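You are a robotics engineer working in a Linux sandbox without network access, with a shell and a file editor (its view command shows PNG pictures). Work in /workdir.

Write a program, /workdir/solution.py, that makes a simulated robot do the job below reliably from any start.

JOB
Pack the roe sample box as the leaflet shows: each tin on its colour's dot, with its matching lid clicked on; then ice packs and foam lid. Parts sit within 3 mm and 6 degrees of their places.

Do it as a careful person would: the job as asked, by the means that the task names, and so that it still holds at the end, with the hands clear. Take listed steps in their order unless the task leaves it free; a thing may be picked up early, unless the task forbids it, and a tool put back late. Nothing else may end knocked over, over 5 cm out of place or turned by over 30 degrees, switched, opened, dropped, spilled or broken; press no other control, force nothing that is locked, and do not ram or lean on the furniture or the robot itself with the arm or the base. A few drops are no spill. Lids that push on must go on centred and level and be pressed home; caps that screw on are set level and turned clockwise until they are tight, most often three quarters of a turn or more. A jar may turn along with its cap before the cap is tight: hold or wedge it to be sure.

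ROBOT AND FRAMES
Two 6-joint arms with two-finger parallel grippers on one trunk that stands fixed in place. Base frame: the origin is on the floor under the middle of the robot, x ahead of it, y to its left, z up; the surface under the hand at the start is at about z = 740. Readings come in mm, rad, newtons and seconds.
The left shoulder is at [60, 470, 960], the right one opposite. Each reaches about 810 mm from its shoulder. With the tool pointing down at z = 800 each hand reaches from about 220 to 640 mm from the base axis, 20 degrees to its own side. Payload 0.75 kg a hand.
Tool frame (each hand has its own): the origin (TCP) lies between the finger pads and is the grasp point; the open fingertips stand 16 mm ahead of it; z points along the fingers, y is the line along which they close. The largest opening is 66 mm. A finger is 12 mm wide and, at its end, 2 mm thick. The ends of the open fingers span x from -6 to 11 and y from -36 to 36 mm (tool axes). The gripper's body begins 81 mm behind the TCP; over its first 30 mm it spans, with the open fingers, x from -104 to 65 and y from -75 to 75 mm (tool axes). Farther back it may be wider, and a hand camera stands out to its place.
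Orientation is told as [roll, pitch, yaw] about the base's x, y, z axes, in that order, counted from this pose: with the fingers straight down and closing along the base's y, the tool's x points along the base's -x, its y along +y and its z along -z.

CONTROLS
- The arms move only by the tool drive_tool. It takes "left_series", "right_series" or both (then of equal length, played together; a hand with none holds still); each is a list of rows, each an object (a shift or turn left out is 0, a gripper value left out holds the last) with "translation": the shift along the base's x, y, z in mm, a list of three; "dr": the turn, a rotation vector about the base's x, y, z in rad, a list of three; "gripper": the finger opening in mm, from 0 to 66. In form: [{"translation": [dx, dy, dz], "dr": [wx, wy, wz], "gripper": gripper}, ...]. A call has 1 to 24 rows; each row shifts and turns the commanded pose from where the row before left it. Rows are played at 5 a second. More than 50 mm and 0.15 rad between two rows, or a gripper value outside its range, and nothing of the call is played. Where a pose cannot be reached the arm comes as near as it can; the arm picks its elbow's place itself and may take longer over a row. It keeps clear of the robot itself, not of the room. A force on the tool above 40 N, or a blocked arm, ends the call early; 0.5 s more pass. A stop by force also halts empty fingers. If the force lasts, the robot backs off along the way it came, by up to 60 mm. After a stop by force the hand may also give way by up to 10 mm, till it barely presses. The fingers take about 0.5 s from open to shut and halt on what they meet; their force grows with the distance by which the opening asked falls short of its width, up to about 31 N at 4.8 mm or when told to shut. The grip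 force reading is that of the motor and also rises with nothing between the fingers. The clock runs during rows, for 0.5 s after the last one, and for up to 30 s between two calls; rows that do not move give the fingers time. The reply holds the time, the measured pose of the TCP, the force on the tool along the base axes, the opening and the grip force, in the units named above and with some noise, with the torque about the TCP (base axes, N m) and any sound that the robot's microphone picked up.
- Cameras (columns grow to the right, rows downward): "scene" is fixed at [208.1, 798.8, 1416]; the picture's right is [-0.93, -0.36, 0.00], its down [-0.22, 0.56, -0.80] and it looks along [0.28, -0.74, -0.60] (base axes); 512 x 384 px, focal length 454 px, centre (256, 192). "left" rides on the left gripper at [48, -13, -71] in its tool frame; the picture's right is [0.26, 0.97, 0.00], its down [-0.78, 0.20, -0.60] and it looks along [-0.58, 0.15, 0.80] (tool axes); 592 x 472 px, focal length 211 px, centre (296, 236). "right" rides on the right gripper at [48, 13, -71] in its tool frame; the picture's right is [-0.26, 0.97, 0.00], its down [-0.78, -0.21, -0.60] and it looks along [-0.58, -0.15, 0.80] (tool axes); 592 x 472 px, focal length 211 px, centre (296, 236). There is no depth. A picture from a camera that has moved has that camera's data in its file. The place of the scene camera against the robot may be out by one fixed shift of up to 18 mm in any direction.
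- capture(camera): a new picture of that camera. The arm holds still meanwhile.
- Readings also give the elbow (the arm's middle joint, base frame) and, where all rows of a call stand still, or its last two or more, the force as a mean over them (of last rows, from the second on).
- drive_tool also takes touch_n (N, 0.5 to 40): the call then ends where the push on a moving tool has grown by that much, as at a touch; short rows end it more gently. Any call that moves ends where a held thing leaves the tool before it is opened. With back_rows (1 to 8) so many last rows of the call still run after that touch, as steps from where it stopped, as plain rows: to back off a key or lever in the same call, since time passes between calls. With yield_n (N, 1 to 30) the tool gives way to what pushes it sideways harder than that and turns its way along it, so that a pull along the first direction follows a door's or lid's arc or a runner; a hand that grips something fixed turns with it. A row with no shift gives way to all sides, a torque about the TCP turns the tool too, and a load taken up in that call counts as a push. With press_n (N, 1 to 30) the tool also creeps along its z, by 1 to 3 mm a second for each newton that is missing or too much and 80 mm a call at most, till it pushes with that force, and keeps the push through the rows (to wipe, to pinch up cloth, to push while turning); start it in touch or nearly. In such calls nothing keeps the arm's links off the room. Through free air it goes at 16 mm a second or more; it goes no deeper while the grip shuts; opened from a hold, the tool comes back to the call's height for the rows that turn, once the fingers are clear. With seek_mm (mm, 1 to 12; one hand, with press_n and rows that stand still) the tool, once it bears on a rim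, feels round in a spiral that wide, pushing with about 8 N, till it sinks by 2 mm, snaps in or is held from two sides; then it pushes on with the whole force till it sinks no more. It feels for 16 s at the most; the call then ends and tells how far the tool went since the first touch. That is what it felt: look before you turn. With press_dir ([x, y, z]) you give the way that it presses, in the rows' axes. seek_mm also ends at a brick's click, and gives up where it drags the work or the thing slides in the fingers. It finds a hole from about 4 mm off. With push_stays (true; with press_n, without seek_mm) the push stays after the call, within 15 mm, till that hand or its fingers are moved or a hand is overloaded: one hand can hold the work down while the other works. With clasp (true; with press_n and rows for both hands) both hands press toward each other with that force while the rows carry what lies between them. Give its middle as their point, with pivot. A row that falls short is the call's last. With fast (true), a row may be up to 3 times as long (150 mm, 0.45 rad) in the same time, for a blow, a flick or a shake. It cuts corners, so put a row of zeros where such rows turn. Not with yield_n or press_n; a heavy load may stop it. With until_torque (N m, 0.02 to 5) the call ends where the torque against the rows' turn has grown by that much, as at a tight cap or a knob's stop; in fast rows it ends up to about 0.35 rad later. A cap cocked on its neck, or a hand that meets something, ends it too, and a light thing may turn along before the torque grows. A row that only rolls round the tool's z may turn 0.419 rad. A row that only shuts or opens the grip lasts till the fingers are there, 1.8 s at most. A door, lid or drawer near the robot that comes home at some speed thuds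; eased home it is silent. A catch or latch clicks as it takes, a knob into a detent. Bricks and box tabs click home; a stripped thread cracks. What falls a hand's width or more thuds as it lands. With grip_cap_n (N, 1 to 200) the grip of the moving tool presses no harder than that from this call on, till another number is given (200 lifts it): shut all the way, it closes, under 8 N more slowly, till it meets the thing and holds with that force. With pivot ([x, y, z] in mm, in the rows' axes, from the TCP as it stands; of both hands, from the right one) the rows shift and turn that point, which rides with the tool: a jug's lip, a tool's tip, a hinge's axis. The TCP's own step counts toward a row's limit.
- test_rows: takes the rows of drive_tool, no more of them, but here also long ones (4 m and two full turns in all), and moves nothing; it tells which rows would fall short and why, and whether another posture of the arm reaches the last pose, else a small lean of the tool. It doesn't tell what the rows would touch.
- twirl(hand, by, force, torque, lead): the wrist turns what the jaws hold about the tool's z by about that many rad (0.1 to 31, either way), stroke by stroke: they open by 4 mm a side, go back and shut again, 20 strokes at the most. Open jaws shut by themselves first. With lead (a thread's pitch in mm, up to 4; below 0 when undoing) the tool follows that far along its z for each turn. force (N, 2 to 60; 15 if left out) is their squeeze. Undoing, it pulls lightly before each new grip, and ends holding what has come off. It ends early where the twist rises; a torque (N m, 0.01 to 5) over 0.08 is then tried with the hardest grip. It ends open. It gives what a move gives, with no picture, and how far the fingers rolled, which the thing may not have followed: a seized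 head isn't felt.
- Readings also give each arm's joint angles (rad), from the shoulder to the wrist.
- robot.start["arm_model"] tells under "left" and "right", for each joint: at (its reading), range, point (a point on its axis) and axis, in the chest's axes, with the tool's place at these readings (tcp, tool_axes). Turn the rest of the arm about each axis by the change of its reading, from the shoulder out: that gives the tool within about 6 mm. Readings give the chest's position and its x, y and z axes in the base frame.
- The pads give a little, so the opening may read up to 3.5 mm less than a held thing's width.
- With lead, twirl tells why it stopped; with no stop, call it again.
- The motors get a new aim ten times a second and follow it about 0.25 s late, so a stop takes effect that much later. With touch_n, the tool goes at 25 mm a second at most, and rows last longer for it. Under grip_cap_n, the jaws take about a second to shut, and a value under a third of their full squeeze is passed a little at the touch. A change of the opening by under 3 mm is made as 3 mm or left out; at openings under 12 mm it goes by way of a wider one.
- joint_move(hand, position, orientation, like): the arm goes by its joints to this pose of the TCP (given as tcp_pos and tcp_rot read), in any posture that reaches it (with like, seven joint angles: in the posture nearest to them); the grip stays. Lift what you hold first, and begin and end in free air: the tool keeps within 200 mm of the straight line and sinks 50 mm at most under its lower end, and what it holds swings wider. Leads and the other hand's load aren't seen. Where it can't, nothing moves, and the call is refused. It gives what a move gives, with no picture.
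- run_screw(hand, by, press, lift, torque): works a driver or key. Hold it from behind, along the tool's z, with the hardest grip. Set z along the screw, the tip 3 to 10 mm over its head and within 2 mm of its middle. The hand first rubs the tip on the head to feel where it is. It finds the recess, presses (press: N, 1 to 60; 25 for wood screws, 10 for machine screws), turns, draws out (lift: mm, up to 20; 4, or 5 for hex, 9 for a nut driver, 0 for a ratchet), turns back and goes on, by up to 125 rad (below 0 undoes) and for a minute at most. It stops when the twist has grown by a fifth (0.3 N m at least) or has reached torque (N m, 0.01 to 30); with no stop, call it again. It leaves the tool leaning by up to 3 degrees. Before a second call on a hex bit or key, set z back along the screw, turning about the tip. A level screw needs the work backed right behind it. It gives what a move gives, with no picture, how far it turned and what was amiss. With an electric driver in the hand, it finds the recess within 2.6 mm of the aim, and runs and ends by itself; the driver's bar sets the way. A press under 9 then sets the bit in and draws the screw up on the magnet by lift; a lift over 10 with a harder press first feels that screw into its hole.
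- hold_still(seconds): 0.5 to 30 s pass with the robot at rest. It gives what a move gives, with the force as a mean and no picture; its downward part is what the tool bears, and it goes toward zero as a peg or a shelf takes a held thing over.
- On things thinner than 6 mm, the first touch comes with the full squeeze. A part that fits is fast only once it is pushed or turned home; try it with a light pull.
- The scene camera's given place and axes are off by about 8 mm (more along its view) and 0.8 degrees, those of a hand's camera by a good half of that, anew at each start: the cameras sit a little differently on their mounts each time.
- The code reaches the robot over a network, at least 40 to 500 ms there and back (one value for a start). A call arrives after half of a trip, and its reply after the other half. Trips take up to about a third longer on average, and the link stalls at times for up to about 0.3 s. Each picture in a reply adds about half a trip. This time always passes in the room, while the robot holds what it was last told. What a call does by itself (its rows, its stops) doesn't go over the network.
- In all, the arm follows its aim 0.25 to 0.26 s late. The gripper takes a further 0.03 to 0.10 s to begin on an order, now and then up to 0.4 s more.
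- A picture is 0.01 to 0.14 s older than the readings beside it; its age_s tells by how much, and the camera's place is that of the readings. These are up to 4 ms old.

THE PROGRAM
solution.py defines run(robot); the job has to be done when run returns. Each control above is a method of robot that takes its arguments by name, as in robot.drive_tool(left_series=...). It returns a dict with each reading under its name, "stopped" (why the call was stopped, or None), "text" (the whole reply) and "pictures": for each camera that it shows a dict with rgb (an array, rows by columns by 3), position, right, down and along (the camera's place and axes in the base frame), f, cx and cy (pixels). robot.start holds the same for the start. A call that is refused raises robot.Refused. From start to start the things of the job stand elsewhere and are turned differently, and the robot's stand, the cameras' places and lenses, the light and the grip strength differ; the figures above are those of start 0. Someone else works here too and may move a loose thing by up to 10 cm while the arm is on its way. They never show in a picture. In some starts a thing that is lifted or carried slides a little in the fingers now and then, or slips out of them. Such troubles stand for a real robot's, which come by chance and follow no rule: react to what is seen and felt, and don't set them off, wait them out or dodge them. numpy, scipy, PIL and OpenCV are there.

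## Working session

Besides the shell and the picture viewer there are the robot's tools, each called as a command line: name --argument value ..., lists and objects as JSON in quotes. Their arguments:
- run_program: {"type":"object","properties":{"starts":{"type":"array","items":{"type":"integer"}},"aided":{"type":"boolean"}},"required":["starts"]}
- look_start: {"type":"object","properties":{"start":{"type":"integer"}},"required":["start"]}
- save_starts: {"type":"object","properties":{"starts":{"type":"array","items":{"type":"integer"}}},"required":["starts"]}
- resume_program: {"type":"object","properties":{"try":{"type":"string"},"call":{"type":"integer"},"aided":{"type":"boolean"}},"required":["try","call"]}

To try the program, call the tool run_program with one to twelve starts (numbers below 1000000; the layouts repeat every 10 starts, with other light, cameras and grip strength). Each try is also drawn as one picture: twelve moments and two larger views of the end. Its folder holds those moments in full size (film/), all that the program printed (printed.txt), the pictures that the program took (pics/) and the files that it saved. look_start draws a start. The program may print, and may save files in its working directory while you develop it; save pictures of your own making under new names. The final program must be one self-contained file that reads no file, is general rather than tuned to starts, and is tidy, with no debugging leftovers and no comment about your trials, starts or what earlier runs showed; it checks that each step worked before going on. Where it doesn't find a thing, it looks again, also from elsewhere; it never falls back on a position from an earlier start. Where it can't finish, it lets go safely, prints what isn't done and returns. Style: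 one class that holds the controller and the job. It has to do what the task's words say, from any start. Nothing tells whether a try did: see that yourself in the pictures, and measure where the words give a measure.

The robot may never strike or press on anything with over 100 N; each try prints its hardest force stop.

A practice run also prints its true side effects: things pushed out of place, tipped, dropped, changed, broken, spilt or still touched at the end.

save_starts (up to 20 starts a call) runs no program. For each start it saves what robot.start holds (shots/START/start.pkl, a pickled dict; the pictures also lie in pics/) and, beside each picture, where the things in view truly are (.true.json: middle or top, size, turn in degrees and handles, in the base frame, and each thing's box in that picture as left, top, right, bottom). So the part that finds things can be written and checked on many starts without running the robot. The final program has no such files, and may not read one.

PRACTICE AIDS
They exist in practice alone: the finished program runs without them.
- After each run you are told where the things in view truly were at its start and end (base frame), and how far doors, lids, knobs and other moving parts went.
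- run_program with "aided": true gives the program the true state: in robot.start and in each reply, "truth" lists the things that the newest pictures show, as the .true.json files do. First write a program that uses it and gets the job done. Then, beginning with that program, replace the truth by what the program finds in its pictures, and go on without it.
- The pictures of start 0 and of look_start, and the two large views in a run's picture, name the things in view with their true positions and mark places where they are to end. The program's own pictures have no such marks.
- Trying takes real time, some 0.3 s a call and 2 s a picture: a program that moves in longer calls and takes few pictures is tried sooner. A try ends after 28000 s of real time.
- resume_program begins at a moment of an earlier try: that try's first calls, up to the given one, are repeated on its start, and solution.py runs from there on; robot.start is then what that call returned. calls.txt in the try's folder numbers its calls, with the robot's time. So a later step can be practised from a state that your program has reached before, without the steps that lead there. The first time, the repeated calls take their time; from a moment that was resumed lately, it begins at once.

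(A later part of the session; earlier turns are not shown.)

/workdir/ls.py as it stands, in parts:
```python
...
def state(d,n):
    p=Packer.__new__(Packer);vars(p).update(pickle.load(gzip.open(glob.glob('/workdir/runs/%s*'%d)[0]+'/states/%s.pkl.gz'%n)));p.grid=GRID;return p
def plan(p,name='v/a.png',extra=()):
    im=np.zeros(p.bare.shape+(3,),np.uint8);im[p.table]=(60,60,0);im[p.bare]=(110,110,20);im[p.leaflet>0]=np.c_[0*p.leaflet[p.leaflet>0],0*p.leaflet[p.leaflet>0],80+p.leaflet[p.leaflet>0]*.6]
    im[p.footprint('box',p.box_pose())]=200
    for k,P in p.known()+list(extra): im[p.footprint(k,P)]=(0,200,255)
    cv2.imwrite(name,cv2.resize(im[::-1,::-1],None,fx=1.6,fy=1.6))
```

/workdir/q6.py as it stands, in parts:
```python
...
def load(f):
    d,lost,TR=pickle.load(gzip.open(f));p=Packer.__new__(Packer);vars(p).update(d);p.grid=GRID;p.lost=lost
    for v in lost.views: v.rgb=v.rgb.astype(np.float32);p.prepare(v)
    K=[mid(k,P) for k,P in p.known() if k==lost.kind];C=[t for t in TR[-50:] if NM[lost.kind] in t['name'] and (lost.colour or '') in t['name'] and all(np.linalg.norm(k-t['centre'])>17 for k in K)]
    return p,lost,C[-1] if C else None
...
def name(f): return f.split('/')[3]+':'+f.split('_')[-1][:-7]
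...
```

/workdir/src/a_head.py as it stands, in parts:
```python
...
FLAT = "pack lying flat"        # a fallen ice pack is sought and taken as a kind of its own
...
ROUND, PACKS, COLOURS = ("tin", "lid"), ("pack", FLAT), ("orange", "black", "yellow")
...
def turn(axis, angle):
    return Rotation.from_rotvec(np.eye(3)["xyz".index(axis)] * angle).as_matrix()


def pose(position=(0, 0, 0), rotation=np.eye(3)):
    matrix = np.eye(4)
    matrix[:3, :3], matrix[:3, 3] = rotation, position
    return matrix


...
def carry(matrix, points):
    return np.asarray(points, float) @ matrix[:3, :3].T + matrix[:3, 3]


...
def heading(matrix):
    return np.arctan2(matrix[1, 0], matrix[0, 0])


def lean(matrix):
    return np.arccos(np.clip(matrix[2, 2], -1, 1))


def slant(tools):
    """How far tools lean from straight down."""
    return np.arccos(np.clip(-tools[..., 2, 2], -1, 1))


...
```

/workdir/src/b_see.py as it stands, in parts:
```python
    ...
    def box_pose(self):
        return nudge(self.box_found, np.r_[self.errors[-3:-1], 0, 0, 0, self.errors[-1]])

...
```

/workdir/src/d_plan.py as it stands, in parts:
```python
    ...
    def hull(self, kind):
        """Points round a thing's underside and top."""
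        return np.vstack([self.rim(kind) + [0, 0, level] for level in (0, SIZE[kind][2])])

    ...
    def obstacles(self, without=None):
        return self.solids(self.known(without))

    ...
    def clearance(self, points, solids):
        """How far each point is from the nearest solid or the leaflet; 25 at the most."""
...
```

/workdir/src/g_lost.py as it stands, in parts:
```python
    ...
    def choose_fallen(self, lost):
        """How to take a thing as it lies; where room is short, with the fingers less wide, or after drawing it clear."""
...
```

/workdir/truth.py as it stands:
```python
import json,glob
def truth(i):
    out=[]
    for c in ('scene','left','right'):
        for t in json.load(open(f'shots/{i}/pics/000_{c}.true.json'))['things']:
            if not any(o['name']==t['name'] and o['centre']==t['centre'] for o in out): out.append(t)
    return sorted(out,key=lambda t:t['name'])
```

```bash
cd /workdir && cat runs/060_start63452/printed.txt | tail -30; ls runs/060_start63452; ls runs/060_start63452/pics | tail -30; cat /tmp/fl.py; cat ls.py; cat x15.py
```

```text
Trying again at step 4: it was not where it had been seen
Trying again at step 8: it did not go in
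Trying again at step 8: it did not go in
Trying again at step 8: it did not go in
Trying again at step 8: it did not go in
Trying again at step 11: it did not go in
Trying again at step 12: it did not go in
Trying again at step 13: it slipped out of the fingers
Trying again at step 13: it slipped out of the fingers
Not packed: ice pack, ice pack, foam lid (it fell where it can't be taken)
calls.txt
film
film.png
pics
printed.txt
solution.py
942_right.json
942_right.png
945_right.json
945_right.png
947_right.json
947_right.png
949_right.json
949_right.png
951_right.json
951_right.png
953_right.json
953_right.png
955_right.json
955_right.png
957_right.json
957_right.png
959_right.json
959_right.png
961_right.json
961_right.png
963_right.json
963_right.png
966_right.json
966_right.png
968_right.json
968_right.png
970_right.json
970_right.png
972_right.json
972_right.png
from ls import *
for d in ('049_start94','049_start92'):
  p=state(d,'first');p.things=[t for t in p.things if t.kind in('cover',)]
  for s in p.steps[:12]: s.done,s.found=True,s.seat
  print(d,p.box_pose()[:2,3].round())
  for sx in (-1,1):
    for x,y,yaw in ((117,0,0),(120,8,0),(122,-10,.03),(124,0,0),(127,12,0)):
        t=time.time();P=p.box_pose()@pose([sx*x,y,26],turn('z',np.pi/2+yaw));g=p.choose_fallen(Record(kind=FLAT,colour=None,pose=P))
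        print(sx*x,y,'inf' if np.isinf(g.cost) else (g.hand,round(g.cost,1),g.opening,g.room,None if g.draw is None else (g.draw@p.box_pose()[:3,:3]).round(1),'slant %.0f'%np.degrees(slant(g.hold))),'%.1fs'%(time.time()-t))
from q6 import *
def state(d,n):
    p=Packer.__new__(Packer);vars(p).update(pickle.load(gzip.open(glob.glob('/workdir/runs/%s*'%d)[0]+'/states/%s.pkl.gz'%n)));p.grid=GRID;return p
def plan(p,name='v/a.png',extra=()):
    im=np.zeros(p.bare.shape+(3,),np.uint8);im[p.table]=(60,60,0);im[p.bare]=(110,110,20);im[p.leaflet>0]=np.c_[0*p.leaflet[p.leaflet>0],0*p.leaflet[p.leaflet>0],80+p.leaflet[p.leaflet>0]*.6]
    im[p.footprint('box',p.box_pose())]=200
    for k,P in p.known()+list(extra): im[p.footprint(k,P)]=(0,200,255)
    cv2.imwrite(name,cv2.resize(im[::-1,::-1],None,fx=1.6,fy=1.6))
def run(robot):
    import traceback
    r=Tap(robot)
    pics={h:r.capture(camera=h)['pictures'][h] for h in HANDS}
    r.start={**robot.start,'pictures':pics}
    p=Packer(r);instrument(p,r)
    fb=p.find_box
    def find_box(views):
        try: return fb(views)
        except RuntimeError as e:
            print(e);p.dots=dict(zip(POCKETS,COLOURS*2));return []
    p.find_box=find_box
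    try:
        p.survey(0)
        for s in p.steps[:12]: s.done,s.found=True,s.seat
        print([(t.kind,t.pose[:2,3].round()) for t in p.things],p.box_pose()[:2,3])
        p.things=[t for t in p.things if t.kind not in ROUND]
        x=-122 if p.box_pose()[1,0]>0 else 122
        P=p.box_pose()@pose([x,0,26],turn('z',np.pi/2))
        p.lost=Record(kind='pack',colour=None,origin=pose([350,-400,740]),pose=P,views=[],misses=0,tries=0)
        globals()["PATIENCE"]=9;p.steps=p.steps[:12]+[s for s in p.steps[12:14] if s.seat[0,3]==x];p.work()
    except Exception as e: log(traceback.format_exc());print(r.n,repr(e))
    print(r.n,'done',sum(s.done for s in p.steps))
```

```bash
cd /workdir && cat src/f_job.py
```

```text
    # ------------------------------------------------------------------ taking and placing

    def look_round(self, point, height=250):
        """Pictures of what is round a point, from four sides."""
        hand = min(HANDS, key=lambda one: abs(np.linalg.norm(point[:2] - self.shoulder[one][:2]) - 450))
        axes, views = turn("z", self.bearing(hand, point)), []
        for out, aside, twist in ((0, -60, -1.1), (-70, 0, 0), (50, 0, 0), (0, 60, 1.1)):
            tool = self.viewpoint(hand, np.r_[point[:2], TABLE] + axes @ [out, aside, 0], height, twist)
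            if tool is not None:
                self.travel(hand, tool)
                if self.opening[hand] < WIDE - 1:
                    self.grip(hand, WIDE)
                views.append(self.look(hand))
                self.prepare(views[-1])
        return views

    def choose_thing(self):
        """Of the things that are due, the one that is easiest to pack, and how to take it. While there is none, look again."""
        due = self.due()
        for shift in (None, 1.0, -1.0):
            if shift:
                self.survey(shift)
            seating = {colour: self.seating(due[0].kind, colour) for colour in {step.colour for step in due}}
            for choose in (self.choose_grasp, self.choose_draw):
                ways = [(choose(thing.kind, thing.pose, self.obstacles(thing), seating[thing.colour]), thing)
                        for thing in self.things if thing.kind == due[0].kind and thing.colour in seating]
                if any(grasp.cost < np.inf for grasp, _ in ways):
                    return min(ways, key=lambda way: way[0].cost)
        raise LookupError("none was found within reach")

    def approach(self, grasp, thing, sight):
        """Bring the open fingers down to just above a thing, sighting it again on the way."""
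        hand, thing.pose = grasp.hand, grasp.place
        self.travel(hand, raised(thing.pose @ grasp.hold, 75))
        self.grip(hand, WIDE)
        for search, height in ((12, 45), (5, 22), (4, None)):
            thing.pose = sight(self.look(hand), thing, search)
            if np.isinf(self.rate(hand, thing.pose[None], grasp.hold[None], grasp.room, self.obstacles(thing))):
                raise RuntimeError("something is in the way")
            if height == 22 and grasp.opening < WIDE:
                self.grip(hand, grasp.opening)
            if height and self.glide(hand, raised(thing.pose @ grasp.hold, height), stride=8, rest=1):
                raise RuntimeError("the fingers met something")

    def sight_again(self, view, thing, search):
        """See a thing on the table again. If it has been moved, bring the list up to date."""
        place, kind, colour = thing.pose, thing.kind, thing.colour
        self.take_stock(view)
        fit = self.sight_thing(view, kind, place, search)
        if fit.sound and fit.kind == kind and fit.colour in (colour, None):
            return upright(self.learn(view, fit), TABLE)
        self.forget(thing)
        if fit.sound:
            self.enter(view, fit)
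        else:
            for other in self.look_round(place[:3, 3]):
                self.take_stock(other)
        raise RuntimeError("it was not where it had been seen")

    def pick(self):
        """Take the next thing from the table, or draw it to where it can be taken."""
        grasp, thing = self.choose_thing()
        if thing.kind == "cover":
            self.inspect(grasp.hand, grasp.hold)
        self.approach(grasp, thing, self.sight_again)
        if grasp.draw is not None:
            self.draw(grasp.hand, thing, grasp.hold, grasp.draw)
            for view in self.look_round(thing.pose[:3, 3]):
                self.take_stock(view)
        else:
            thing.origin, thing.tries = thing.pose, 0
            self.take(grasp.hand, thing, grasp.hold, grasp.opening)
            self.forget(thing)
            self.bare |= self.footprint(thing.kind, thing.pose, 4)

    def draw(self, hand, thing, hold, shift):
        """Bear on a thing with the closed fingertips from just above it, and draw it along the table."""
        tool = thing.pose @ hold
        if not self.lower(hand, raised(pose(carry(tool, [0, 0, TIP]) - self.fingertip(tool)) @ tool, 2)):
            raise RuntimeError("the fingers did not get onto it")
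        bear = {"press_n": 4, "press_dir": [0, 0, -1]}
        self.play(hand, [{}] * 6, **bear)
        self.glide(hand, pose(shift) @ self.tool(hand), stride=8, rest=1, **bear)
        self.glide(hand, raised(self.tool(hand), 60), stride=8, rest=1)
        thing.pose, thing.weight = pose(shift) @ thing.pose, 0.01

    def take(self, hand, thing, hold, opening):
        """Go down round a thing from just above it, and shut the fingers on it."""
        if not self.lower(hand, thing.pose @ hold):
            raise RuntimeError("the fingers did not get round it")
        self.grip(hand, 0, grip_cap_n=FOAM_GRIP if thing.kind == "cover" else FULL_GRIP)
        if not -4 < self.opening[hand] - GRASP[thing.kind][1] < 1:
            self.grip(hand, opening)
            raise RuntimeError("the grip missed")
        sits = inverse(self.tool(hand)) @ thing.pose
        pitch = np.arctan2(sits[0, 2], -sits[2, 2])
        self.held = Record(hand=hand, kind=thing.kind, colour=thing.colour, origin=thing.origin, tries=thing.tries,
                           pose=pose(sits[:3, 3] * [1, 0, 1], turn("y", -pitch) @ TOOL_DOWN[:3, :3]))

    def carrying(self):
        """The true pose of the held thing."""
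        return self.tool(self.held.hand) @ self.held.pose

    def sink(self, goal):
        """Lower the held thing to a pose, unless it bears down hard already. Gives how far above the pose it stays."""
        if self.push(self.held.hand) < 15:
            self.creep(self.held.hand, between(self.carrying(), goal)[:3])
        return self.carrying()[2, 3] - goal[2, 3]

    def let_go(self, opening):
        """Open the fingers and draw them off upward. Gives the pose in which the thing was left."""
        hand, place = self.held.hand, self.carrying()
        self.grip(hand, opening)
        self.held = None
        self.glide(hand, raised(self.tool(hand), 45), stride=8, rest=1)
        return place

    def set_down(self):
        """Stand the held thing on the table, where it can be taken in a better way. The hand eases off before it opens."""
        if self.held.kind in ROUND and self.held.pose[2, 2] > -0.3:
            return self.turn_over()
        self.relay_cost = 2 * RELAY_COST
        held, place = self.held, self.choose_spot()
        self.travel(held.hand, raised(place @ inverse(held.pose), 70))
        view = self.look(held.hand)
        self.sight_held(view)
        self.take_stock(view)
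        if self.clearance(carry(place, self.rim(held.kind)), self.obstacles()).min() < 5:
            raise RuntimeError("something is in the way")
        self.glide(held.hand, raised(place @ inverse(held.pose), 12), stride=8, rest=1)
        self.sink(raised(place, 4))
        if not any(self.sink(raised(place, height)) > 3 for height in (-1, -5, -9, -13)):
            self.bare &= ~self.footprint(held.kind, place, 40)
            raise RuntimeError("the table was not felt")
        self.creep(held.hand, [0, 0, 4])
        if lean(place) > 1 or held.kind == FLAT:
            self.lose(held, self.let_go(WIDE))
        else:
            self.stand(held, self.let_go(GRASP[held.kind][2]))

    def align(self):
        """Measure the held thing against the box, in one picture."""
        view = self.look(self.held.hand)
        if not self.sight_held(view):
            raise RuntimeError("it does not show in the fingers")
        return self.sight_box(view)

    def insert(self, step, seat):
        """Lower the held thing into its seat, given in the box's frame. Gives whether it went in.

        The way down is a slope on which no joint turns back, so that friction doesn't spoil the last small steps.
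        """
        hand, place = self.held.hand, self.box_pose() @ seat
        axes = turn("z", self.bearing(hand, place[:3, 3]))
        wrist, forearm = self.links(hand, self.joints_for(hand, place @ inverse(self.held.pose)))[4]
        by_shoulder, by_elbow = (-arm[2] / np.hypot(*arm[:2]) for arm in (wrist - self.shoulder[hand], forearm[:, 0]))
        side = np.copysign(0.3, axes[:, 1] @ (self.box_pose() - place)[:3, 3])
        slope = axes @ [min(0.7 * by_shoulder + 0.3 * by_elbow, 0.3), side, 0]

        def level(height):
            return pose(slope * max(height - 1, 0) + [0, 0, step.gate + height]) @ self.box_pose() @ seat

        self.travel(hand, level(48) @ inverse(self.held.pose))
        self.align()
        self.glide(hand, level(29) @ inverse(self.held.pose), stride=6, rest=1)
        self.align()
        for _ in range(3):
            askew = between(self.carrying(), level(0))[3:]
            if np.hypot(*askew[:2]) < 0.025 and (step.kind in ROUND or abs(askew[2]) < 0.005):
                break
            self.glide(hand, level(29) @ inverse(self.held.pose), stride=6, rest=1)
            self.align()
        seen = step.kind == "cover"
        for heights in ((22, 16, 11), (7, 4, 1)):
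            for height in heights:
                self.sink(level(height))
            seen |= self.align()
            if distance(self.carrying(), level(heights[-1])) > 12:
                return False
        if not seen or step.kind in ROUND and lean(self.carrying()) > 0.065:
            return False
        self.loosen_box()
        return self.enter_seat(step, level(-7)) and (step.kind in ROUND or self.jiggle(step, seat))

    def enter_seat(self, step, inside):
        """Go on to a pose 7 mm inside a seat, and then down to its floor. Gives whether the held thing got there.

        A lid that has caught on its tin's rim is not pushed on, for it would wedge.
        """
        if not any(self.sink(inside) < 3.5 for _ in range(2)) and step.kind != "lid":
            self.play(self.held.hand, [{}] * 3, press_n=6, seek_mm=4, press_dir=[0, 0, -1])
        if self.carrying()[2, 3] > inside[2, 3] + 3.5:
            return False
        if step.kind == "lid" and self.sight_held(self.look(self.held.hand)) and lean(self.carrying()) > 0.1:
            return False
        down = any(self.sink(upright(self.carrying(), inside[2, 3] + 6.5 - step.gate)) < 3.5 for _ in range(3))
        return down or step.kind not in ROUND

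    def back_off(self, step):
        """Lift the held lid off its tin. If the tin doesn't stay behind, lower it and try again; at last, reopen the tin's step.

        A cocked lid would jam and take the tin along, so it is levelled first, about its top edge.
        """
        hand, start = self.held.hand, self.tool(self.held.hand)
        tin = next(other for other in self.steps if other.kind == "tin" and distance(other.seat, step.seat) < 1)
        for _ in range(3):
            self.sight_held(self.look(hand))
            tool = upright(self.carrying(), carry(self.carrying(), self.rim("lid"))[:, 2].max()) @ inverse(self.held.pose)
            for goal in (tool, raised(tool, 30), raised(pose(tool[:3, 0] * [-15, -15, 0]) @ tool, 40)):
                self.glide(hand, goal, stride=4, rest=1)
            view = self.look(hand)
            self.sight_box(view)
            found = self.sight_seated(view, tin)
            if found is not None and self.sits_well(tin, found):
                return
            for goal in (raised(start, 25), start):
                self.glide(hand, goal, stride=4, rest=1)
        tin.done = False

    def jiggle(self, step, seat):
        """A long thing that catches on one side tilts in the fingers. Lead it round its seat, bearing down, till it drops in."""
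        hand = self.held.hand
        for radius in (3.5, 5.5, None):
            self.align()
            if self.sits_well(step, inverse(self.box_pose()) @ self.carrying()):
                return True
            if radius:
                tool, middle = self.tool(hand), between(self.carrying(), self.box_pose() @ seat)[:3] * [1, 1, 0]
                circle = [middle + radius * turn("z", angle)[:, 0] for angle in np.arange(9) * np.pi / 4]
                self.follow(hand, [pose(shift) @ tool for shift in circle + [middle]], rest=2, press_n=3, press_dir=[0, 0, -1])
                self.loosen_box()
        return False

    def sits_well(self, step, place):
        """Whether a pose, given in the box's frame, is in a step's seat all round."""
        proud = carry(place, self.rim(step.kind))[:, 2].max() - step.seat[2, 3]
        return distance(place, step.seat) < 4.5 and -6 < proud < step.gate / 2

    def press(self, hand, step):
        """Press a lid home with the closed fingertips, straight down on its middle; gently if it has clicked already."""
        self.grip(hand, 0)
        tool, top = self.tool(hand), carry(self.box_pose() @ step.seat, [0, 0, SIZE["lid"][2] + 1])
        goal = pose(top - self.fingertip(tool)) @ tool
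        self.glide(hand, raised(goal, 12), stride=8, rest=1)
        self.glide(hand, raised(goal, -2), stride=5, rest=1)
        way, pushed, snaps = self.push_direction(hand), 0.0, self.snaps
        for force in (12, 18, 23) if snaps > step.snaps else (12, 18, 23, 27, 30, 33, 36):
            more = np.clip(min(force - self.push(hand), 37 - np.linalg.norm(self.reply[hand + "_wrist_force"])), 0, 8)
            stop = self.creep(hand, way * more)
            pushed = 0.0 if stop else pushed + more
            if stop or self.snaps > snaps:
                break
        self.creep(hand, -way * pushed)
        self.loosen_box()
        self.glide(hand, raised(goal, 35), stride=8, rest=1)
        step.presses += 1

    def check_seat(self, hand, step):
        """See how a thing that was let go has come to rest in the box. Gives whether it sits well."""
        seen = False
        if distance(self.tool(hand), step.release) > 40:
            self.travel(hand, raised(step.release, 45))
        for rise in (45, 70, 95):
            if np.linalg.norm(between(self.tool(hand), raised(step.release, rise))[:3]) > 15:
                self.glide(hand, raised(step.release, rise), rest=1)
            view = self.look(hand)
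            self.sight_box(view)
            found = self.sight_seated(view, step)
            if found is not None:
                step.found, seen = found, True
                if self.sits_well(step, found):
                    return True
        if not seen:
            step.found = None
            self.lose(step.thing, self.box_pose() @ step.seat)
            raise RuntimeError("it does not show in its seat")
        return False

    def put_in(self):
        """Seat the held thing and let go of it, or set it down for a new grip.

        An ice pack may sit a little deeper in the fingers than planned, for the wall beside its slot is rounded.
        """
        held, ways = self.held, [(np.inf, None, None)]
        for step in self.seats_for(held.kind, held.colour):
            places, costs = self.rate_seat(held.hand, step, inverse(held.pose)[None], leeway=1.0 * (held.kind == "pack"))
            ways.append((costs.min(), step, places[costs.argmin()]))
        cost, step, place = min(ways, key=lambda way: way[0])
        if cost > self.relay_cost + 3 or held.tries == len(RETRY_SHIFTS):
            return self.set_down()
        seat, step.snaps = inverse(self.box_pose()) @ place @ pose([*RETRY_SHIFTS[held.tries], 0]), self.snaps
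        held.tries += 1
        if not self.insert(step, seat) and (step.kind != "lid" or self.snaps == step.snaps):
            if step.kind == "lid":
                self.back_off(step)
            raise RuntimeError("it did not go in")
        step.thing, step.release, step.found = held, self.tool(held.hand), step.seat
        self.let_go(step.opening)

    def secure(self, step):
        """Check a thing that was let go in the box and press a lid home. What doesn't sit well is taken again.

        A lid is home when it has clicked, or when it has borne the full force many times and sits well.
        """
        thing = step.thing
        if self.check_seat(thing.hand, step):
            if step.kind == "lid":
                self.press(thing.hand, step)
            if step.kind != "lid" or self.snaps > step.snaps or step.presses > 4:
                step.found, step.done, self.relay_cost = step.seat, True, RELAY_COST
                return
            if step.presses != 3:
                raise RuntimeError("it did not click")
        self.take_back(step)
        raise RuntimeError("it did not sit well")

    def take_back(self, step):
        """Take a thing out of its seat again, by the hold that it was let go from."""
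        thing, hold = step.thing, inverse(step.thing.pose)
        hold = raised(hold, GRASP[step.kind][0] - carry(hold, [0, 0, TIP])[2])
        ways = self.alike(step.kind, self.box_pose() @ step.found)
        place = min(ways, key=lambda way: np.linalg.norm(between(way @ hold, step.release)[3:]))
        self.grip(thing.hand, step.opening)
        self.glide(thing.hand, raised(place @ hold, 22), stride=8, rest=1)
        self.take(thing.hand, Record(**{**vars(thing), "pose": place}), hold, step.opening)
        step.found = None
        if step.kind == "lid":
            self.back_off(step)

    def inspect(self, hand, hold):
        """A last look into the box, from where the hand will bring the foam lid, which hides the box from it."""
        places, costs = self.rate_seat(hand, self.steps[-1], hold[None])
        if np.isfinite(costs.min()):
            for height in (70, 30):
                self.travel(hand, raised(places[costs.argmin()] @ hold, height))
                self.sight_box(self.look(hand))
```

```bash
cd /workdir && export OMP_NUM_THREADS=1 && cat > /tmp/f2.py <<'E'
from ls import *
p=state('049_start92','first')
print(p.box_pose()[:2,3],np.degrees(heading(p.box_pose())),[(t.kind,t.pose[:2,3].round(),round(np.degrees(heading(t.pose)))) for t in p.things if t.kind not in ROUND])
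up=[t for t in p.things if t.kind=='pack']
p.things=[t for t in p.things if t.kind in('cover',)]+[up[0]]
up[0].pose=pose([403,-166,740],turn('z',np.radians(110)))
for s in p.steps[:12]: s.done,s.found=True,s.seat
for dx,dy in ((0,0),(3,0),(0,3),(-3,-3),(3,-3)):
    P=pose([333+dx,-104+dy,740],turn('z',np.radians(-55)))
    t=time.time();g=p.choose_fallen(Record(kind=FLAT,colour=None,pose=P))
    print(p.clearance(carry(P,p.hull(FLAT)),p.obstacles()).min(),'inf' if np.isinf(g.cost) else (g.hand,round(g.cost,1),g.opening,g.room,g.draw,'slant %.0f'%np.degrees(slant(g.hold))),'%.1fs'%(time.time()-t))
plan(p,extra=[(FLAT,P)])
E
PYTHONPATH=/workdir python3 /tmp/f2.py; tail -120 runs/060_start63452/calls.txt | cut -c1-170 | head -130
```

```text
798 1131.1 s capture
799 1134.4 s drive_tool
800 1134.5 s capture
801 1160.3 s drive_tool
802 1165.8 s drive_tool
803 1166.8 s drive_tool
804 1167.9 s drive_tool
805 1168.9 s drive_tool
806 1169.0 s capture
807 1170.7 s drive_tool
808 1170.8 s capture
809 1172.1 s drive_tool
810 1173.7 s drive_tool
811 1173.8 s capture
812 1174.9 s drive_tool
813 1175.9 s drive_tool
814 1176.9 s drive_tool
815 1178.7 s drive_tool
816 1185.7 s drive_tool
817 1188.0 s drive_tool
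818 1193.4 s drive_tool
819 1194.6 s drive_tool
820 1198.7 s drive_tool
821 1198.8 s capture
822 1202.1 s drive_tool
823 1202.5 s capture
824 1204.5 s drive_tool
825 1204.6 s capture
826 1207.9 s drive_tool
827 1208.0 s capture
828 1213.6 s drive_tool
829 1213.7 s capture
830 1217.0 s drive_tool
831 1217.1 s capture
832 1219.2 s drive_tool
833 1219.3 s capture
834 1222.6 s drive_tool
835 1222.7 s capture
836 1228.1 s drive_tool
837 1231.9 s drive_tool
838 1232.0 s capture
839 1234.1 s drive_tool
840 1234.2 s capture
841 1236.3 s drive_tool
842 1236.4 s capture
843 1238.5 s drive_tool
844 1238.6 s capture
845 1240.7 s drive_tool
846 1240.8 s capture
847 1242.9 s drive_tool
848 1243.0 s capture
849 1245.1 s drive_tool
850 1245.2 s capture
851 1250.8 s drive_tool
852 1251.8 s drive_tool
853 1251.9 s capture
854 1254.0 s drive_tool
855 1254.1 s capture
856 1256.2 s drive_tool
857 1256.2 s capture
858 1258.3 s drive_tool
859 1258.4 s capture
860 1260.5 s drive_tool
861 1260.6 s capture
862 1262.7 s drive_tool
863 1262.8 s capture
864 1264.9 s drive_tool
865 1265.0 s capture
866 1267.1 s drive_tool
867 1267.2 s capture
868 1271.3 s drive_tool
869 1275.2 s drive_tool
870 1275.3 s capture
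871 1277.4 s drive_tool
872 1277.5 s capture
873 1279.7 s drive_tool
874 1279.8 s capture
875 1281.8 s drive_tool
876 1282.0 s capture
877 1284.0 s drive_tool
878 1284.1 s capture
879 1286.2 s drive_tool
880 1286.3 s capture
881 1288.4 s drive_tool
882 1288.5 s capture
883 1294.1 s drive_tool
884 1295.1 s drive_tool
885 1295.2 s capture
886 1297.3 s drive_tool
887 1297.4 s capture
888 1299.4 s drive_tool
889 1299.5 s capture
890 1301.6 s drive_tool
891 1301.7 s capture
892 1303.8 s drive_tool
893 1303.9 s capture
894 1306.0 s drive_tool
895 1306.1 s capture
896 1308.2 s drive_tool
897 1308.3 s capture
898 1310.4 s drive_tool
899 1310.5 s capture
900 1316.9 s drive_tool
901 1317.0 s capture
902 1320.1 s drive_tool
903 1320.2 s capture
904 1322.3 s drive_tool
905 1322.4 s capture
906 1325.8 s drive_tool
907 1325.9 s capture
908 1331.8 s drive_tool
909 1335.4 s drive_tool
910 1335.5 s capture
911 1338.8 s drive_tool
912 1338.9 s capture
913 1341.0 s drive_tool
914 1341.1 s capture
915 1344.4 s drive_tool
916 1344.5 s capture
917 1350.0 s drive_toolTraceback (most recent call last):
  File "/tmp/f2.py", line 1, in <module>
    from ls import *
  File "/workdir/ls.py", line 1, in <module>
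    from q6 import *
  File "/workdir/q6.py", line 2, in <module>
    from t5 import *
  File "/workdir/t5.py", line 1, in <module>
    import pickle,sys,glob,numpy as np,build,cv2,time
ModuleNotFoundError: No module named 'cv2'
```

```bash
cd /workdir && export OMP_NUM_THREADS=1 && PYTHONPATH=/workdir:$PYTHONPATH python3 /tmp/f2.py; cmp solution.py keep/solution_final_c.py && echo same; cat build.py; cat t5.py q6.py
```

```text
[542.51 -48.12] -89.75808481429036 [('pack', array([ 305., -111.]), 107), ('pack', array([ 399., -166.]), 113), ('cover', array([ 481., -493.]), 34)]
-0.2744246631104783 ('right', np.float64(0.8), 62.0, 62.0, None, 'slant 40') 0.0s
-3.093502525468204 ('right', np.float64(0.8), 62.0, 62.0, None, 'slant 40') 0.0s
-1.3004850930874845 ('right', np.float64(0.8), 62.0, 62.0, None, 'slant 40') 0.0s
3.5707136292242527 ('right', np.float64(0.8), 62.0, 62.0, None, 'slant 40') 0.0s
-2.067442095491198 ('right', np.float64(0.8), 62.0, 62.0, None, 'slant 40') 0.0s
same
import sys,glob
def source(dev=True):
    s=''.join(open(f).read() for f in sorted(glob.glob('/workdir/src/*.py')));k="spread, good.mean(), good.sum(), shown.mean()\n";assert s.count(k)==1
    return s.replace(k,k+"            result.pixels, result.good, result.edges, result.res = pixels, good, edges[shown], np.where(strong, offsets - slopes @ change, np.nan)\n") if dev else s
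if __name__=='__main__':
    open('/workdir/solution.py','w').write(source(len(sys.argv)>1)+''.join('\n\n'+open(f).read() for f in sys.argv[1:]))
import pickle,sys,glob,numpy as np,build,cv2,time
exec(build.source())
from truth import truth
from mont import mont
np.set_printoptions(suppress=True,linewidth=200,precision=2)
def state(d):
    p=Packer.__new__(Packer);vars(p).update(pickle.load(open(glob.glob('/workdir/runs/%s*'%d)[0]+'/state.pkl','rb')));return p
def report(p,n):
    T=truth(n%20);tb=[t for t in T if 'sample' in t['name']][0];G=pose(tb['centre'][:2]+[740],turn('z',-np.pi/2))@inverse(p.box_pose());s='';used=[]
    for th in p.things:
        c=(G@th.pose)[:3,3];m=min(T,key=lambda t:np.hypot(*(c[:2]-t['centre'][:2])));e=np.hypot(*(c[:2]-m['centre'][:2]))
        nm={'tin':'%s roe tin'%th.colour,'lid':'%s tin lid'%th.colour,'pack':'small ice pack','cover':'foam box lid'}[th.kind]
        if nm!=m['name'] or e>25: s+=' [BAD %s %s w%.3f near %s %.0f]'%(nm,c[:2].round(),th.weight,m['name'],e)
        else: used.append(m);s+=' %s%.0f'%(th.kind[0],e)+('/%.0f'%np.degrees(wrap(heading(G@th.pose)-np.radians(m['yaw']),np.pi)) if th.kind not in ROUND else '')
    print(n,len(p.things),s,'MISSING',[(t['name'],t['centre'][:2]) for t in T if t not in used and t is not tb])
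def themap(p):
    im=np.ascontiguousarray(np.dstack([p.bare*120,p.pale*120,(p.leaflet>0)*(80+p.leaflet*.6)]).astype(np.uint8))
    for t in p.things: im[p.footprint(t.kind,t.pose)]={'tin':(0,255,255),'lid':(255,0,255),'pack':(255,255,0),'cover':(255,255,255)}[t.kind]
    im[p.footprint('box',p.box_pose())]=(200,200,200)
    return im[::-1,::-1]
if __name__=='__main__':
    ims=[]
    for n in (3,4,5,8):
        p=state('009_start%d'%n);report(p,n);ims.append(themap(p));print(p.dots,p.box_pose()[:3,3])
    mont(ims,2,'v/a.png',1)
import gzip,os
from t5 import *
x,y=np.meshgrid(np.arange(*GRID_X,CELL),np.arange(*GRID_Y,CELL),indexing='ij');GRID=np.dstack([x,y,0*x])
NM={'tin':'roe tin','lid':'tin lid','pack':'pack',FLAT:'pack','cover':'box lid'}
def mid(kind,P): return carry(P,[0,0,22 if kind=='cover' else SIZE[kind][2]/2])
def load(f):
    d,lost,TR=pickle.load(gzip.open(f));p=Packer.__new__(Packer);vars(p).update(d);p.grid=GRID;p.lost=lost
    for v in lost.views: v.rgb=v.rgb.astype(np.float32);p.prepare(v)
    K=[mid(k,P) for k,P in p.known() if k==lost.kind];C=[t for t in TR[-50:] if NM[lost.kind] in t['name'] and (lost.colour or '') in t['name'] and all(np.linalg.norm(k-t['centre'])>17 for k in K)]
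    return p,lost,C[-1] if C else None
def files(args):
    out=[]
    for a in args:
        r,_,n=a.partition(':');out+=sorted(glob.glob('/workdir/runs/%s*/lost_%s.pkl.gz'%(r,n or '*')),key=lambda f:(f.split('/')[3],int(f.split('_')[-1][:-7])))
    return out
def name(f): return f.split('/')[3]+':'+f.split('_')[-1][:-7]
def one(f):
    p,lost,t=load(f);t0=time.time();m,P,lost.kind=p.spot_lost(lost,vars(lost).get('centre',lost.pose[:3,3]));c=mid(lost.kind,P)
    e=np.linalg.norm(c-t['centre']) if t else -1;a=np.degrees(lean(P))-t['tilt'] if t else 0
    return '%s %s %s v%d tilt %s d %.0f %s e %.0f a %.0f m %.0f %s %.0fs'%(name(f),lost.kind,lost.colour,len(lost.views),t and t['tilt'],np.linalg.norm(lost.pose[:2,3]-t['centre'][:2]) if t else -1,'ok' if t and e<14 and abs(a)<10 else 'WRONG',e,a,m,getattr(p,'dbg',''),time.time()-t0)
if __name__=='__main__':
    from multiprocessing import Pool
    for s in Pool(2).imap(one,files(sys.argv[1:])): print(s[4:],flush=True)
```

```bash
cd /workdir && sed -n '700,990p' runs/060_start63452/calls.txt | awk '{printf "%s %s %s; ", $1,$2,substr($4,1,1)} NR%12==0{print ""}'; echo; cat /tmp/g.py; cat src/e_survey.py
```

```text
700 995.8 d; 701 1000.3 d; 702 1003.1 d; 703 1004.1 d; 704 1005.2 d; 705 1005.3 c; 706 1007.2 d; 707 1007.3 c; 708 1009.0 d; 709 1009.1 c; 710 1010.4 d; 711 1011.4 d; 
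712 1013.1 d; 713 1019.9 d; 714 1021.1 d; 715 1021.2 c; 716 1023.9 d; 717 1024.9 d; 718 1025.7 d; 719 1026.7 d; 720 1027.5 d; 721 1029.6 d; 722 1031.6 d; 723 1036.9 d; 
724 1042.0 d; 725 1043.0 d; 726 1044.4 d; 727 1044.5 c; 728 1046.4 d; 729 1046.5 c; 730 1048.2 d; 731 1048.3 c; 732 1049.5 d; 733 1050.5 d; 734 1051.7 d; 735 1055.1 d; 
736 1055.2 c; 737 1057.0 d; 738 1057.1 c; 739 1058.3 d; 740 1059.1 d; 741 1060.0 d; 742 1060.0 c; 743 1061.0 d; 744 1061.8 d; 745 1062.7 d; 746 1062.8 c; 747 1064.1 d; 
748 1064.2 c; 749 1064.5 c; 750 1068.1 d; 751 1071.0 d; 752 1072.8 d; 753 1072.9 c; 754 1075.0 d; 755 1075.1 c; 756 1076.8 d; 757 1076.8 c; 758 1078.1 d; 759 1079.1 d; 
760 1080.3 d; 761 1080.4 c; 762 1081.4 d; 763 1082.2 d; 764 1083.0 d; 765 1083.1 c; 766 1084.4 d; 767 1084.5 c; 768 1085.5 d; 769 1087.3 d; 770 1089.3 d; 771 1089.4 c; 
772 1091.0 d; 773 1092.4 d; 774 1094.0 d; 775 1095.2 d; 776 1096.4 d; 777 1098.3 d; 778 1102.6 d; 779 1104.0 d; 780 1104.1 c; 781 1106.3 d; 782 1106.4 c; 783 1107.9 d; 
784 1109.5 d; 785 1109.6 c; 786 1111.0 d; 787 1112.0 d; 788 1112.8 d; 789 1114.5 d; 790 1117.3 d; 791 1118.9 d; 792 1123.2 d; 793 1125.4 d; 794 1125.5 c; 795 1128.8 d; 
796 1128.9 c; 797 1131.0 d; 798 1131.1 c; 799 1134.4 d; 800 1134.5 c; 801 1160.3 d; 802 1165.8 d; 803 1166.8 d; 804 1167.9 d; 805 1168.9 d; 806 1169.0 c; 807 1170.7 d; 
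808 1170.8 c; 809 1172.1 d; 810 1173.7 d; 811 1173.8 c; 812 1174.9 d; 813 1175.9 d; 814 1176.9 d; 815 1178.7 d; 816 1185.7 d; 817 1188.0 d; 818 1193.4 d; 819 1194.6 d; 
820 1198.7 d; 821 1198.8 c; 822 1202.1 d; 823 1202.5 c; 824 1204.5 d; 825 1204.6 c; 826 1207.9 d; 827 1208.0 c; 828 1213.6 d; 829 1213.7 c; 830 1217.0 d; 831 1217.1 c; 
832 1219.2 d; 833 1219.3 c; 834 1222.6 d; 835 1222.7 c; 836 1228.1 d; 837 1231.9 d; 838 1232.0 c; 839 1234.1 d; 840 1234.2 c; 841 1236.3 d; 842 1236.4 c; 843 1238.5 d; 
844 1238.6 c; 845 1240.7 d; 846 1240.8 c; 847 1242.9 d; 848 1243.0 c; 849 1245.1 d; 850 1245.2 c; 851 1250.8 d; 852 1251.8 d; 853 1251.9 c; 854 1254.0 d; 855 1254.1 c; 
856 1256.2 d; 857 1256.2 c; 858 1258.3 d; 859 1258.4 c; 860 1260.5 d; 861 1260.6 c; 862 1262.7 d; 863 1262.8 c; 864 1264.9 d; 865 1265.0 c; 866 1267.1 d; 867 1267.2 c; 
868 1271.3 d; 869 1275.2 d; 870 1275.3 c; 871 1277.4 d; 872 1277.5 c; 873 1279.7 d; 874 1279.8 c; 875 1281.8 d; 876 1282.0 c; 877 1284.0 d; 878 1284.1 c; 879 1286.2 d; 
880 1286.3 c; 881 1288.4 d; 882 1288.5 c; 883 1294.1 d; 884 1295.1 d; 885 1295.2 c; 886 1297.3 d; 887 1297.4 c; 888 1299.4 d; 889 1299.5 c; 890 1301.6 d; 891 1301.7 c; 
892 1303.8 d; 893 1303.9 c; 894 1306.0 d; 895 1306.1 c; 896 1308.2 d; 897 1308.3 c; 898 1310.4 d; 899 1310.5 c; 900 1316.9 d; 901 1317.0 c; 902 1320.1 d; 903 1320.2 c; 
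904 1322.3 d; 905 1322.4 c; 906 1325.8 d; 907 1325.9 c; 908 1331.8 d; 909 1335.4 d; 910 1335.5 c; 911 1338.8 d; 912 1338.9 c; 913 1341.0 d; 914 1341.1 c; 915 1344.4 d; 
916 1344.5 c; 917 1350.0 d; 
import sys,glob,re
from PIL import Image, ImageDraw
run=sys.argv[1]; a,b=int(sys.argv[2]),int(sys.argv[3]); cols=int(sys.argv[4]) if len(sys.argv)>4 else 4
fs=sorted((int(re.search(r'/(\d+)_',f.split('pics')[1]).group(1)),f) for f in glob.glob(f'runs/{run}/pics/*.png'))
fs=[(n,f) for n,f in fs if a<=n<=b]
w=1776//cols;h=w*472//592
W=Image.new('RGB',(w*cols,h*((len(fs)+cols-1)//cols)))
for i,(n,f) in enumerate(fs):
    im=Image.open(f).convert('RGB').resize((w,h),Image.LANCZOS)
    ImageDraw.Draw(im).text((5,5),f.split('/')[-1],fill=(255,0,0))
    W.paste(im,(w*(i%cols),h*(i//cols)))
W.save('v/b.png');print(len(fs),W.size)

    # ------------------------------------------------------------------ looking round

    def sweep(self, hand, shift):
        """Pictures of the table on two arcs round a shoulder, the camera's wide way along the arm."""
        inward, views = (1 if hand == "right" else -1), []
        for radius, twist, bearings in ((430, 1.4, np.linspace(-15, 72, 7)), (545, -1.4, np.linspace(70, -12, 8))):
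            for bearing in inward * np.radians(bearings + 6 * shift):
                tip = self.shoulder[hand] + (radius - 25 * abs(shift)) * turn("z", bearing)[:, 0]
                self.travel(hand, pointing([*tip[:2], TABLE + 215], bearing + inward * twist * (-1 if shift else 1), 0))
                views.append(self.capture(hand))
        return views

    def find_box(self, views):
        """Find the box, calibrate both arms by it and read its dots. Gives the further pictures taken."""
        for view in views:
            self.aim_view(view)
            view.score, view.box = self.spot_box(view)
        best = max(views, key=lambda view: view.score)
        if best.score < 1.2:
            raise RuntimeError("the box was not found")
        self.box_found, closer = best.box, []
        for hand in sorted(HANDS, key=lambda one: one != best.hand):
            for height, twist in ((250, 0.0), (210, 0.45), (190, -0.45)):
                tool = self.viewpoint(hand, carry(self.box_pose(), [0, 0, BOX_DECK]), height, twist)
                if tool is not None:
                    self.travel(hand, tool)
                    closer.append(self.look(hand))
                    closer[-1].score, closer[-1].box = self.spot_box(closer[-1])
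        votes, calibrated = {pocket: Counter() for pocket in POCKETS}, set()
        for view in sorted(views + closer, key=lambda view: -view.score):
            self.aim_view(view)
            view.score, box = self.spot_box(view)
            clear = view.score > 1.2 and distance(box, self.box_pose()) < 60
            if (clear or view.hand in calibrated) and self.sight_box(view, box if clear else None):
                calibrated.add(view.hand)
                for pocket in POCKETS:
                    dot = self.box_pose() @ pose([*pocket, BOX_FLOOR])
                    if view.score > 2.5 and view.camera[2, 3] - dot[2, 3] > 1.2 * distance(view.camera, dot):
                        votes[pocket][self.colour_of(view, "dot", dot, self.cover_up(view))] += 1
        self.dots = {pocket: max(COLOURS, key=votes[pocket].__getitem__) for pocket in POCKETS}
        if Counter(self.dots.values()) != Counter(COLOURS * 2):
            raise RuntimeError("the dots could not be read")
        return closer

    def survey(self, shift):
        """Look over the whole table; the first time, also calibrate cameras and arms, and list the steps."""
        views = []
        if not self.steps:
            self.start_calibration()
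        for hand in HANDS:
            if self.opening[hand] < WIDE - 1:
                self.grip(hand, WIDE)
            mine = self.sweep(hand, shift)
            if not self.steps and not self.calibrate_camera(hand, mine):
                raise RuntimeError(f"the {hand} camera could not be calibrated")
            views += mine
        if not self.steps:
            views += self.find_box(views)
        self.bare[:] = self.pale[:] = False
        for view in views:
            self.aim_view(view)
            self.take_stock(view)
        self.spot_cover(views)
        self.table = self.spot_table(views)
        self.steps = self.steps or self.list_steps()

    def list_steps(self):
        """What goes where, in the leaflet's order."""
        seats = [(kind, self.dots[pocket], pose([*pocket, SEAT[kind][0]])) for kind in ROUND for pocket in POCKETS]
        seats += [("pack", None, pose([x, 0, SEAT["pack"][0]], turn("z", np.pi / 2))) for x in SLOTS]
        seats += [("cover", None, pose([0, 0, SEAT["cover"][0]]))]
        return [Record(kind=kind, colour=colour, seat=seat, gate=SEAT[kind][1], opening=GRASP[kind][1] + SEAT[kind][2],
                       found=None, presses=0, done=False) for kind, colour, seat in seats]
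```

```bash
cd /workdir && ls runs/060_start63452/pics | grep png | awk -F_ '$1>=840' | tr '\n' ' '; python3 /tmp/g.py 060_start63452 846 892 5
```

```text
847_right.png 849_right.png 851_right.png 853_right.png 859_left.png 862_left.png 865_left.png 875_right.png 877_right.png 879_right.png 881_right.png 883_right.png 885_right.png 887_right.png 889_right.png 892_left.png 895_left.png 897_left.png 899_left.png 901_left.png 903_left.png 905_left.png 908_left.png 910_left.png 912_left.png 914_left.png 916_left.png 918_left.png 920_left.png 922_left.png 925_right.png 927_right.png 929_right.png 931_right.png 933_right.png 935_right.png 937_right.png 940_right.png 942_right.png 945_right.png 947_right.png 949_right.png 951_right.png 953_right.png 955_right.png 957_right.png 959_right.png 961_right.png 963_right.png 966_right.png 968_right.png 970_right.png 972_right.png 16 (1775, 1132)
```

View /workdir/v/b.png

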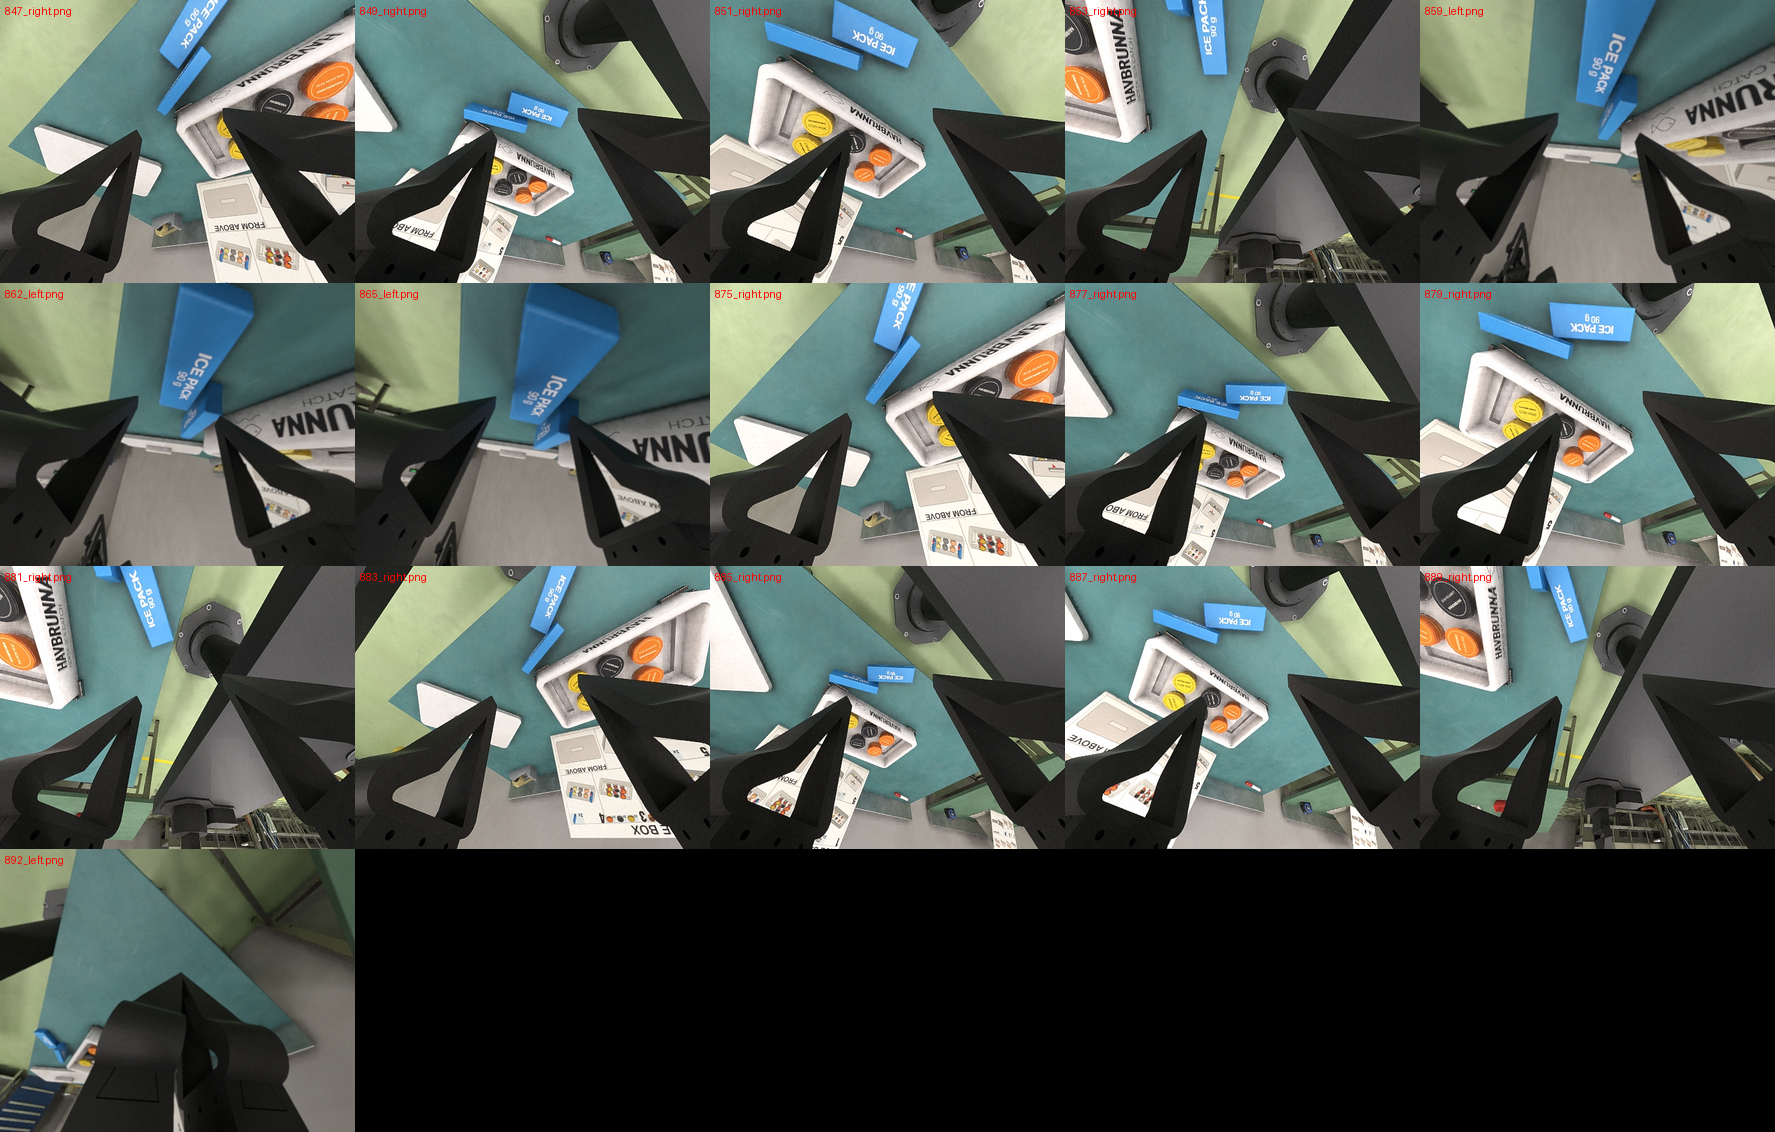

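```bash
cd /workdir && export OMP_NUM_THREADS=1 && ls runs/*/lost_*.pkl.gz | wc -l && cat > /tmp/f3.py <<'E'
from q6 import *
import gzip
out=[]
for f in sorted(glob.glob('/workdir/runs/0[3-5]*/lost_*.pkl.gz')):
    try: d,lost,TR=pickle.load(gzip.open(f))
    except Exception as e: continue
    if lost.kind in PACKS: print(name(f),lost.kind,len(lost.views),lost.pose[:3,3].round(),round(np.degrees(lean(lost.pose))),lost.misses)
E
PYTHONPATH=/workdir:$PYTHONPATH timeout 300 python3 /tmp/f3.py
```

```text
248
030_start60:41 pack 4 [491. 204. 800.] 90 0
030_start60:9 pack 4 [465.  70. 829.] 0 0
032_start102:811 pack 4 [508. -61. 827.] 1 0
032_start102:815 pack 6 [508. -61. 827.] 1 1
032_start102:823 pack 10 [508. -61. 827.] 1 2
032_start106:790 pack 4 [473.  34. 826.] 0 0
039_start102:106 pack 4 [ 325. -199.  797.] 90 0
039_start102:126 pack 5 [ 323. -201.  799.] 90 0
039_start102:72 pack 10 [508. -61. 827.] 1 2
044_start81:829 pack 4 [ 431. -123.  829.] 1 0
044_start81:846 pack lying flat 5 [ 447. -144.  791.] 1 0
044_start81:877 pack 4 [ 272. -440.  800.] 90 0
049_start97:705 pack 4 [325. 113. 809.] 0 0
057_start45414:115 pack lying flat 4 [ 492. -431.  760.] 8 0
057_start45414:126 pack lying flat 5 [ 490. -430.  758.] 3 0
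057_start45414:134 pack 9 [ 495. -421.  752.] 12 1
057_start45414:206 pack 13 [ 495. -421.  751.] 12 2
057_start45414:215 pack lying flat 17 [ 492. -434.  764.] 22 3
057_start45414:239 pack lying flat 4 [ 492. -436.  758.] 8 0
057_start45414:262 pack lying flat 4 [ 481. -408.  767.] 1 0
057_start45414:287 pack lying flat 4 [ 489. -434.  767.] 0 0
057_start45414:309 pack lying flat 4 [ 493. -418.  764.] 1 0
057_start45414:331 pack lying flat 4 [ 493. -433.  767.] 1 0
057_start45414:353 pack lying flat 4 [ 498. -412.  766.] 2 0
057_start45414:361 pack lying flat 8 [ 494. -419.  761.] 7 1
057_start45414:433 pack lying flat 12 [ 494. -419.  761.] 6 2
057_start45414:442 pack lying flat 16 [ 494. -419.  761.] 6 3
057_start45414:455 pack lying flat 5 [ 496. -419.  764.] 1 3
057_start45414:478 pack lying flat 4 [ 496. -434.  767.] 1 0
057_start45414:502 pack lying flat 4 [ 477. -437.  764.] 3 0
057_start45414:526 pack lying flat 4 [ 486. -416.  765.] 1 0
057_start45414:543 pack lying flat 5 [ 489. -425.  759.] 3 0
057_start45414:554 pack lying flat 5 [ 483. -424.  761.] 3 0
057_start45414:565 pack lying flat 5 [ 484. -423.  763.] 2 0
057_start45414:573 pack lying flat 9 [ 483. -423.  764.] 1 1
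057_start45414:586 pack lying flat 5 [ 487. -425.  759.] 4 1
057_start45414:91 pack 4 [ 496. -429.  766.] 0 0
058_start45414:113 pack lying flat 4 [ 489. -408.  766.] 0 0
058_start45414:147 pack lying flat 4 [ 304. -396.  734.] 0 0
058_start45414:182 pack 4 [ 281. -165.  802.] 90 0
058_start45414:91 pack 4 [ 496. -421.  766.] 0 0
```

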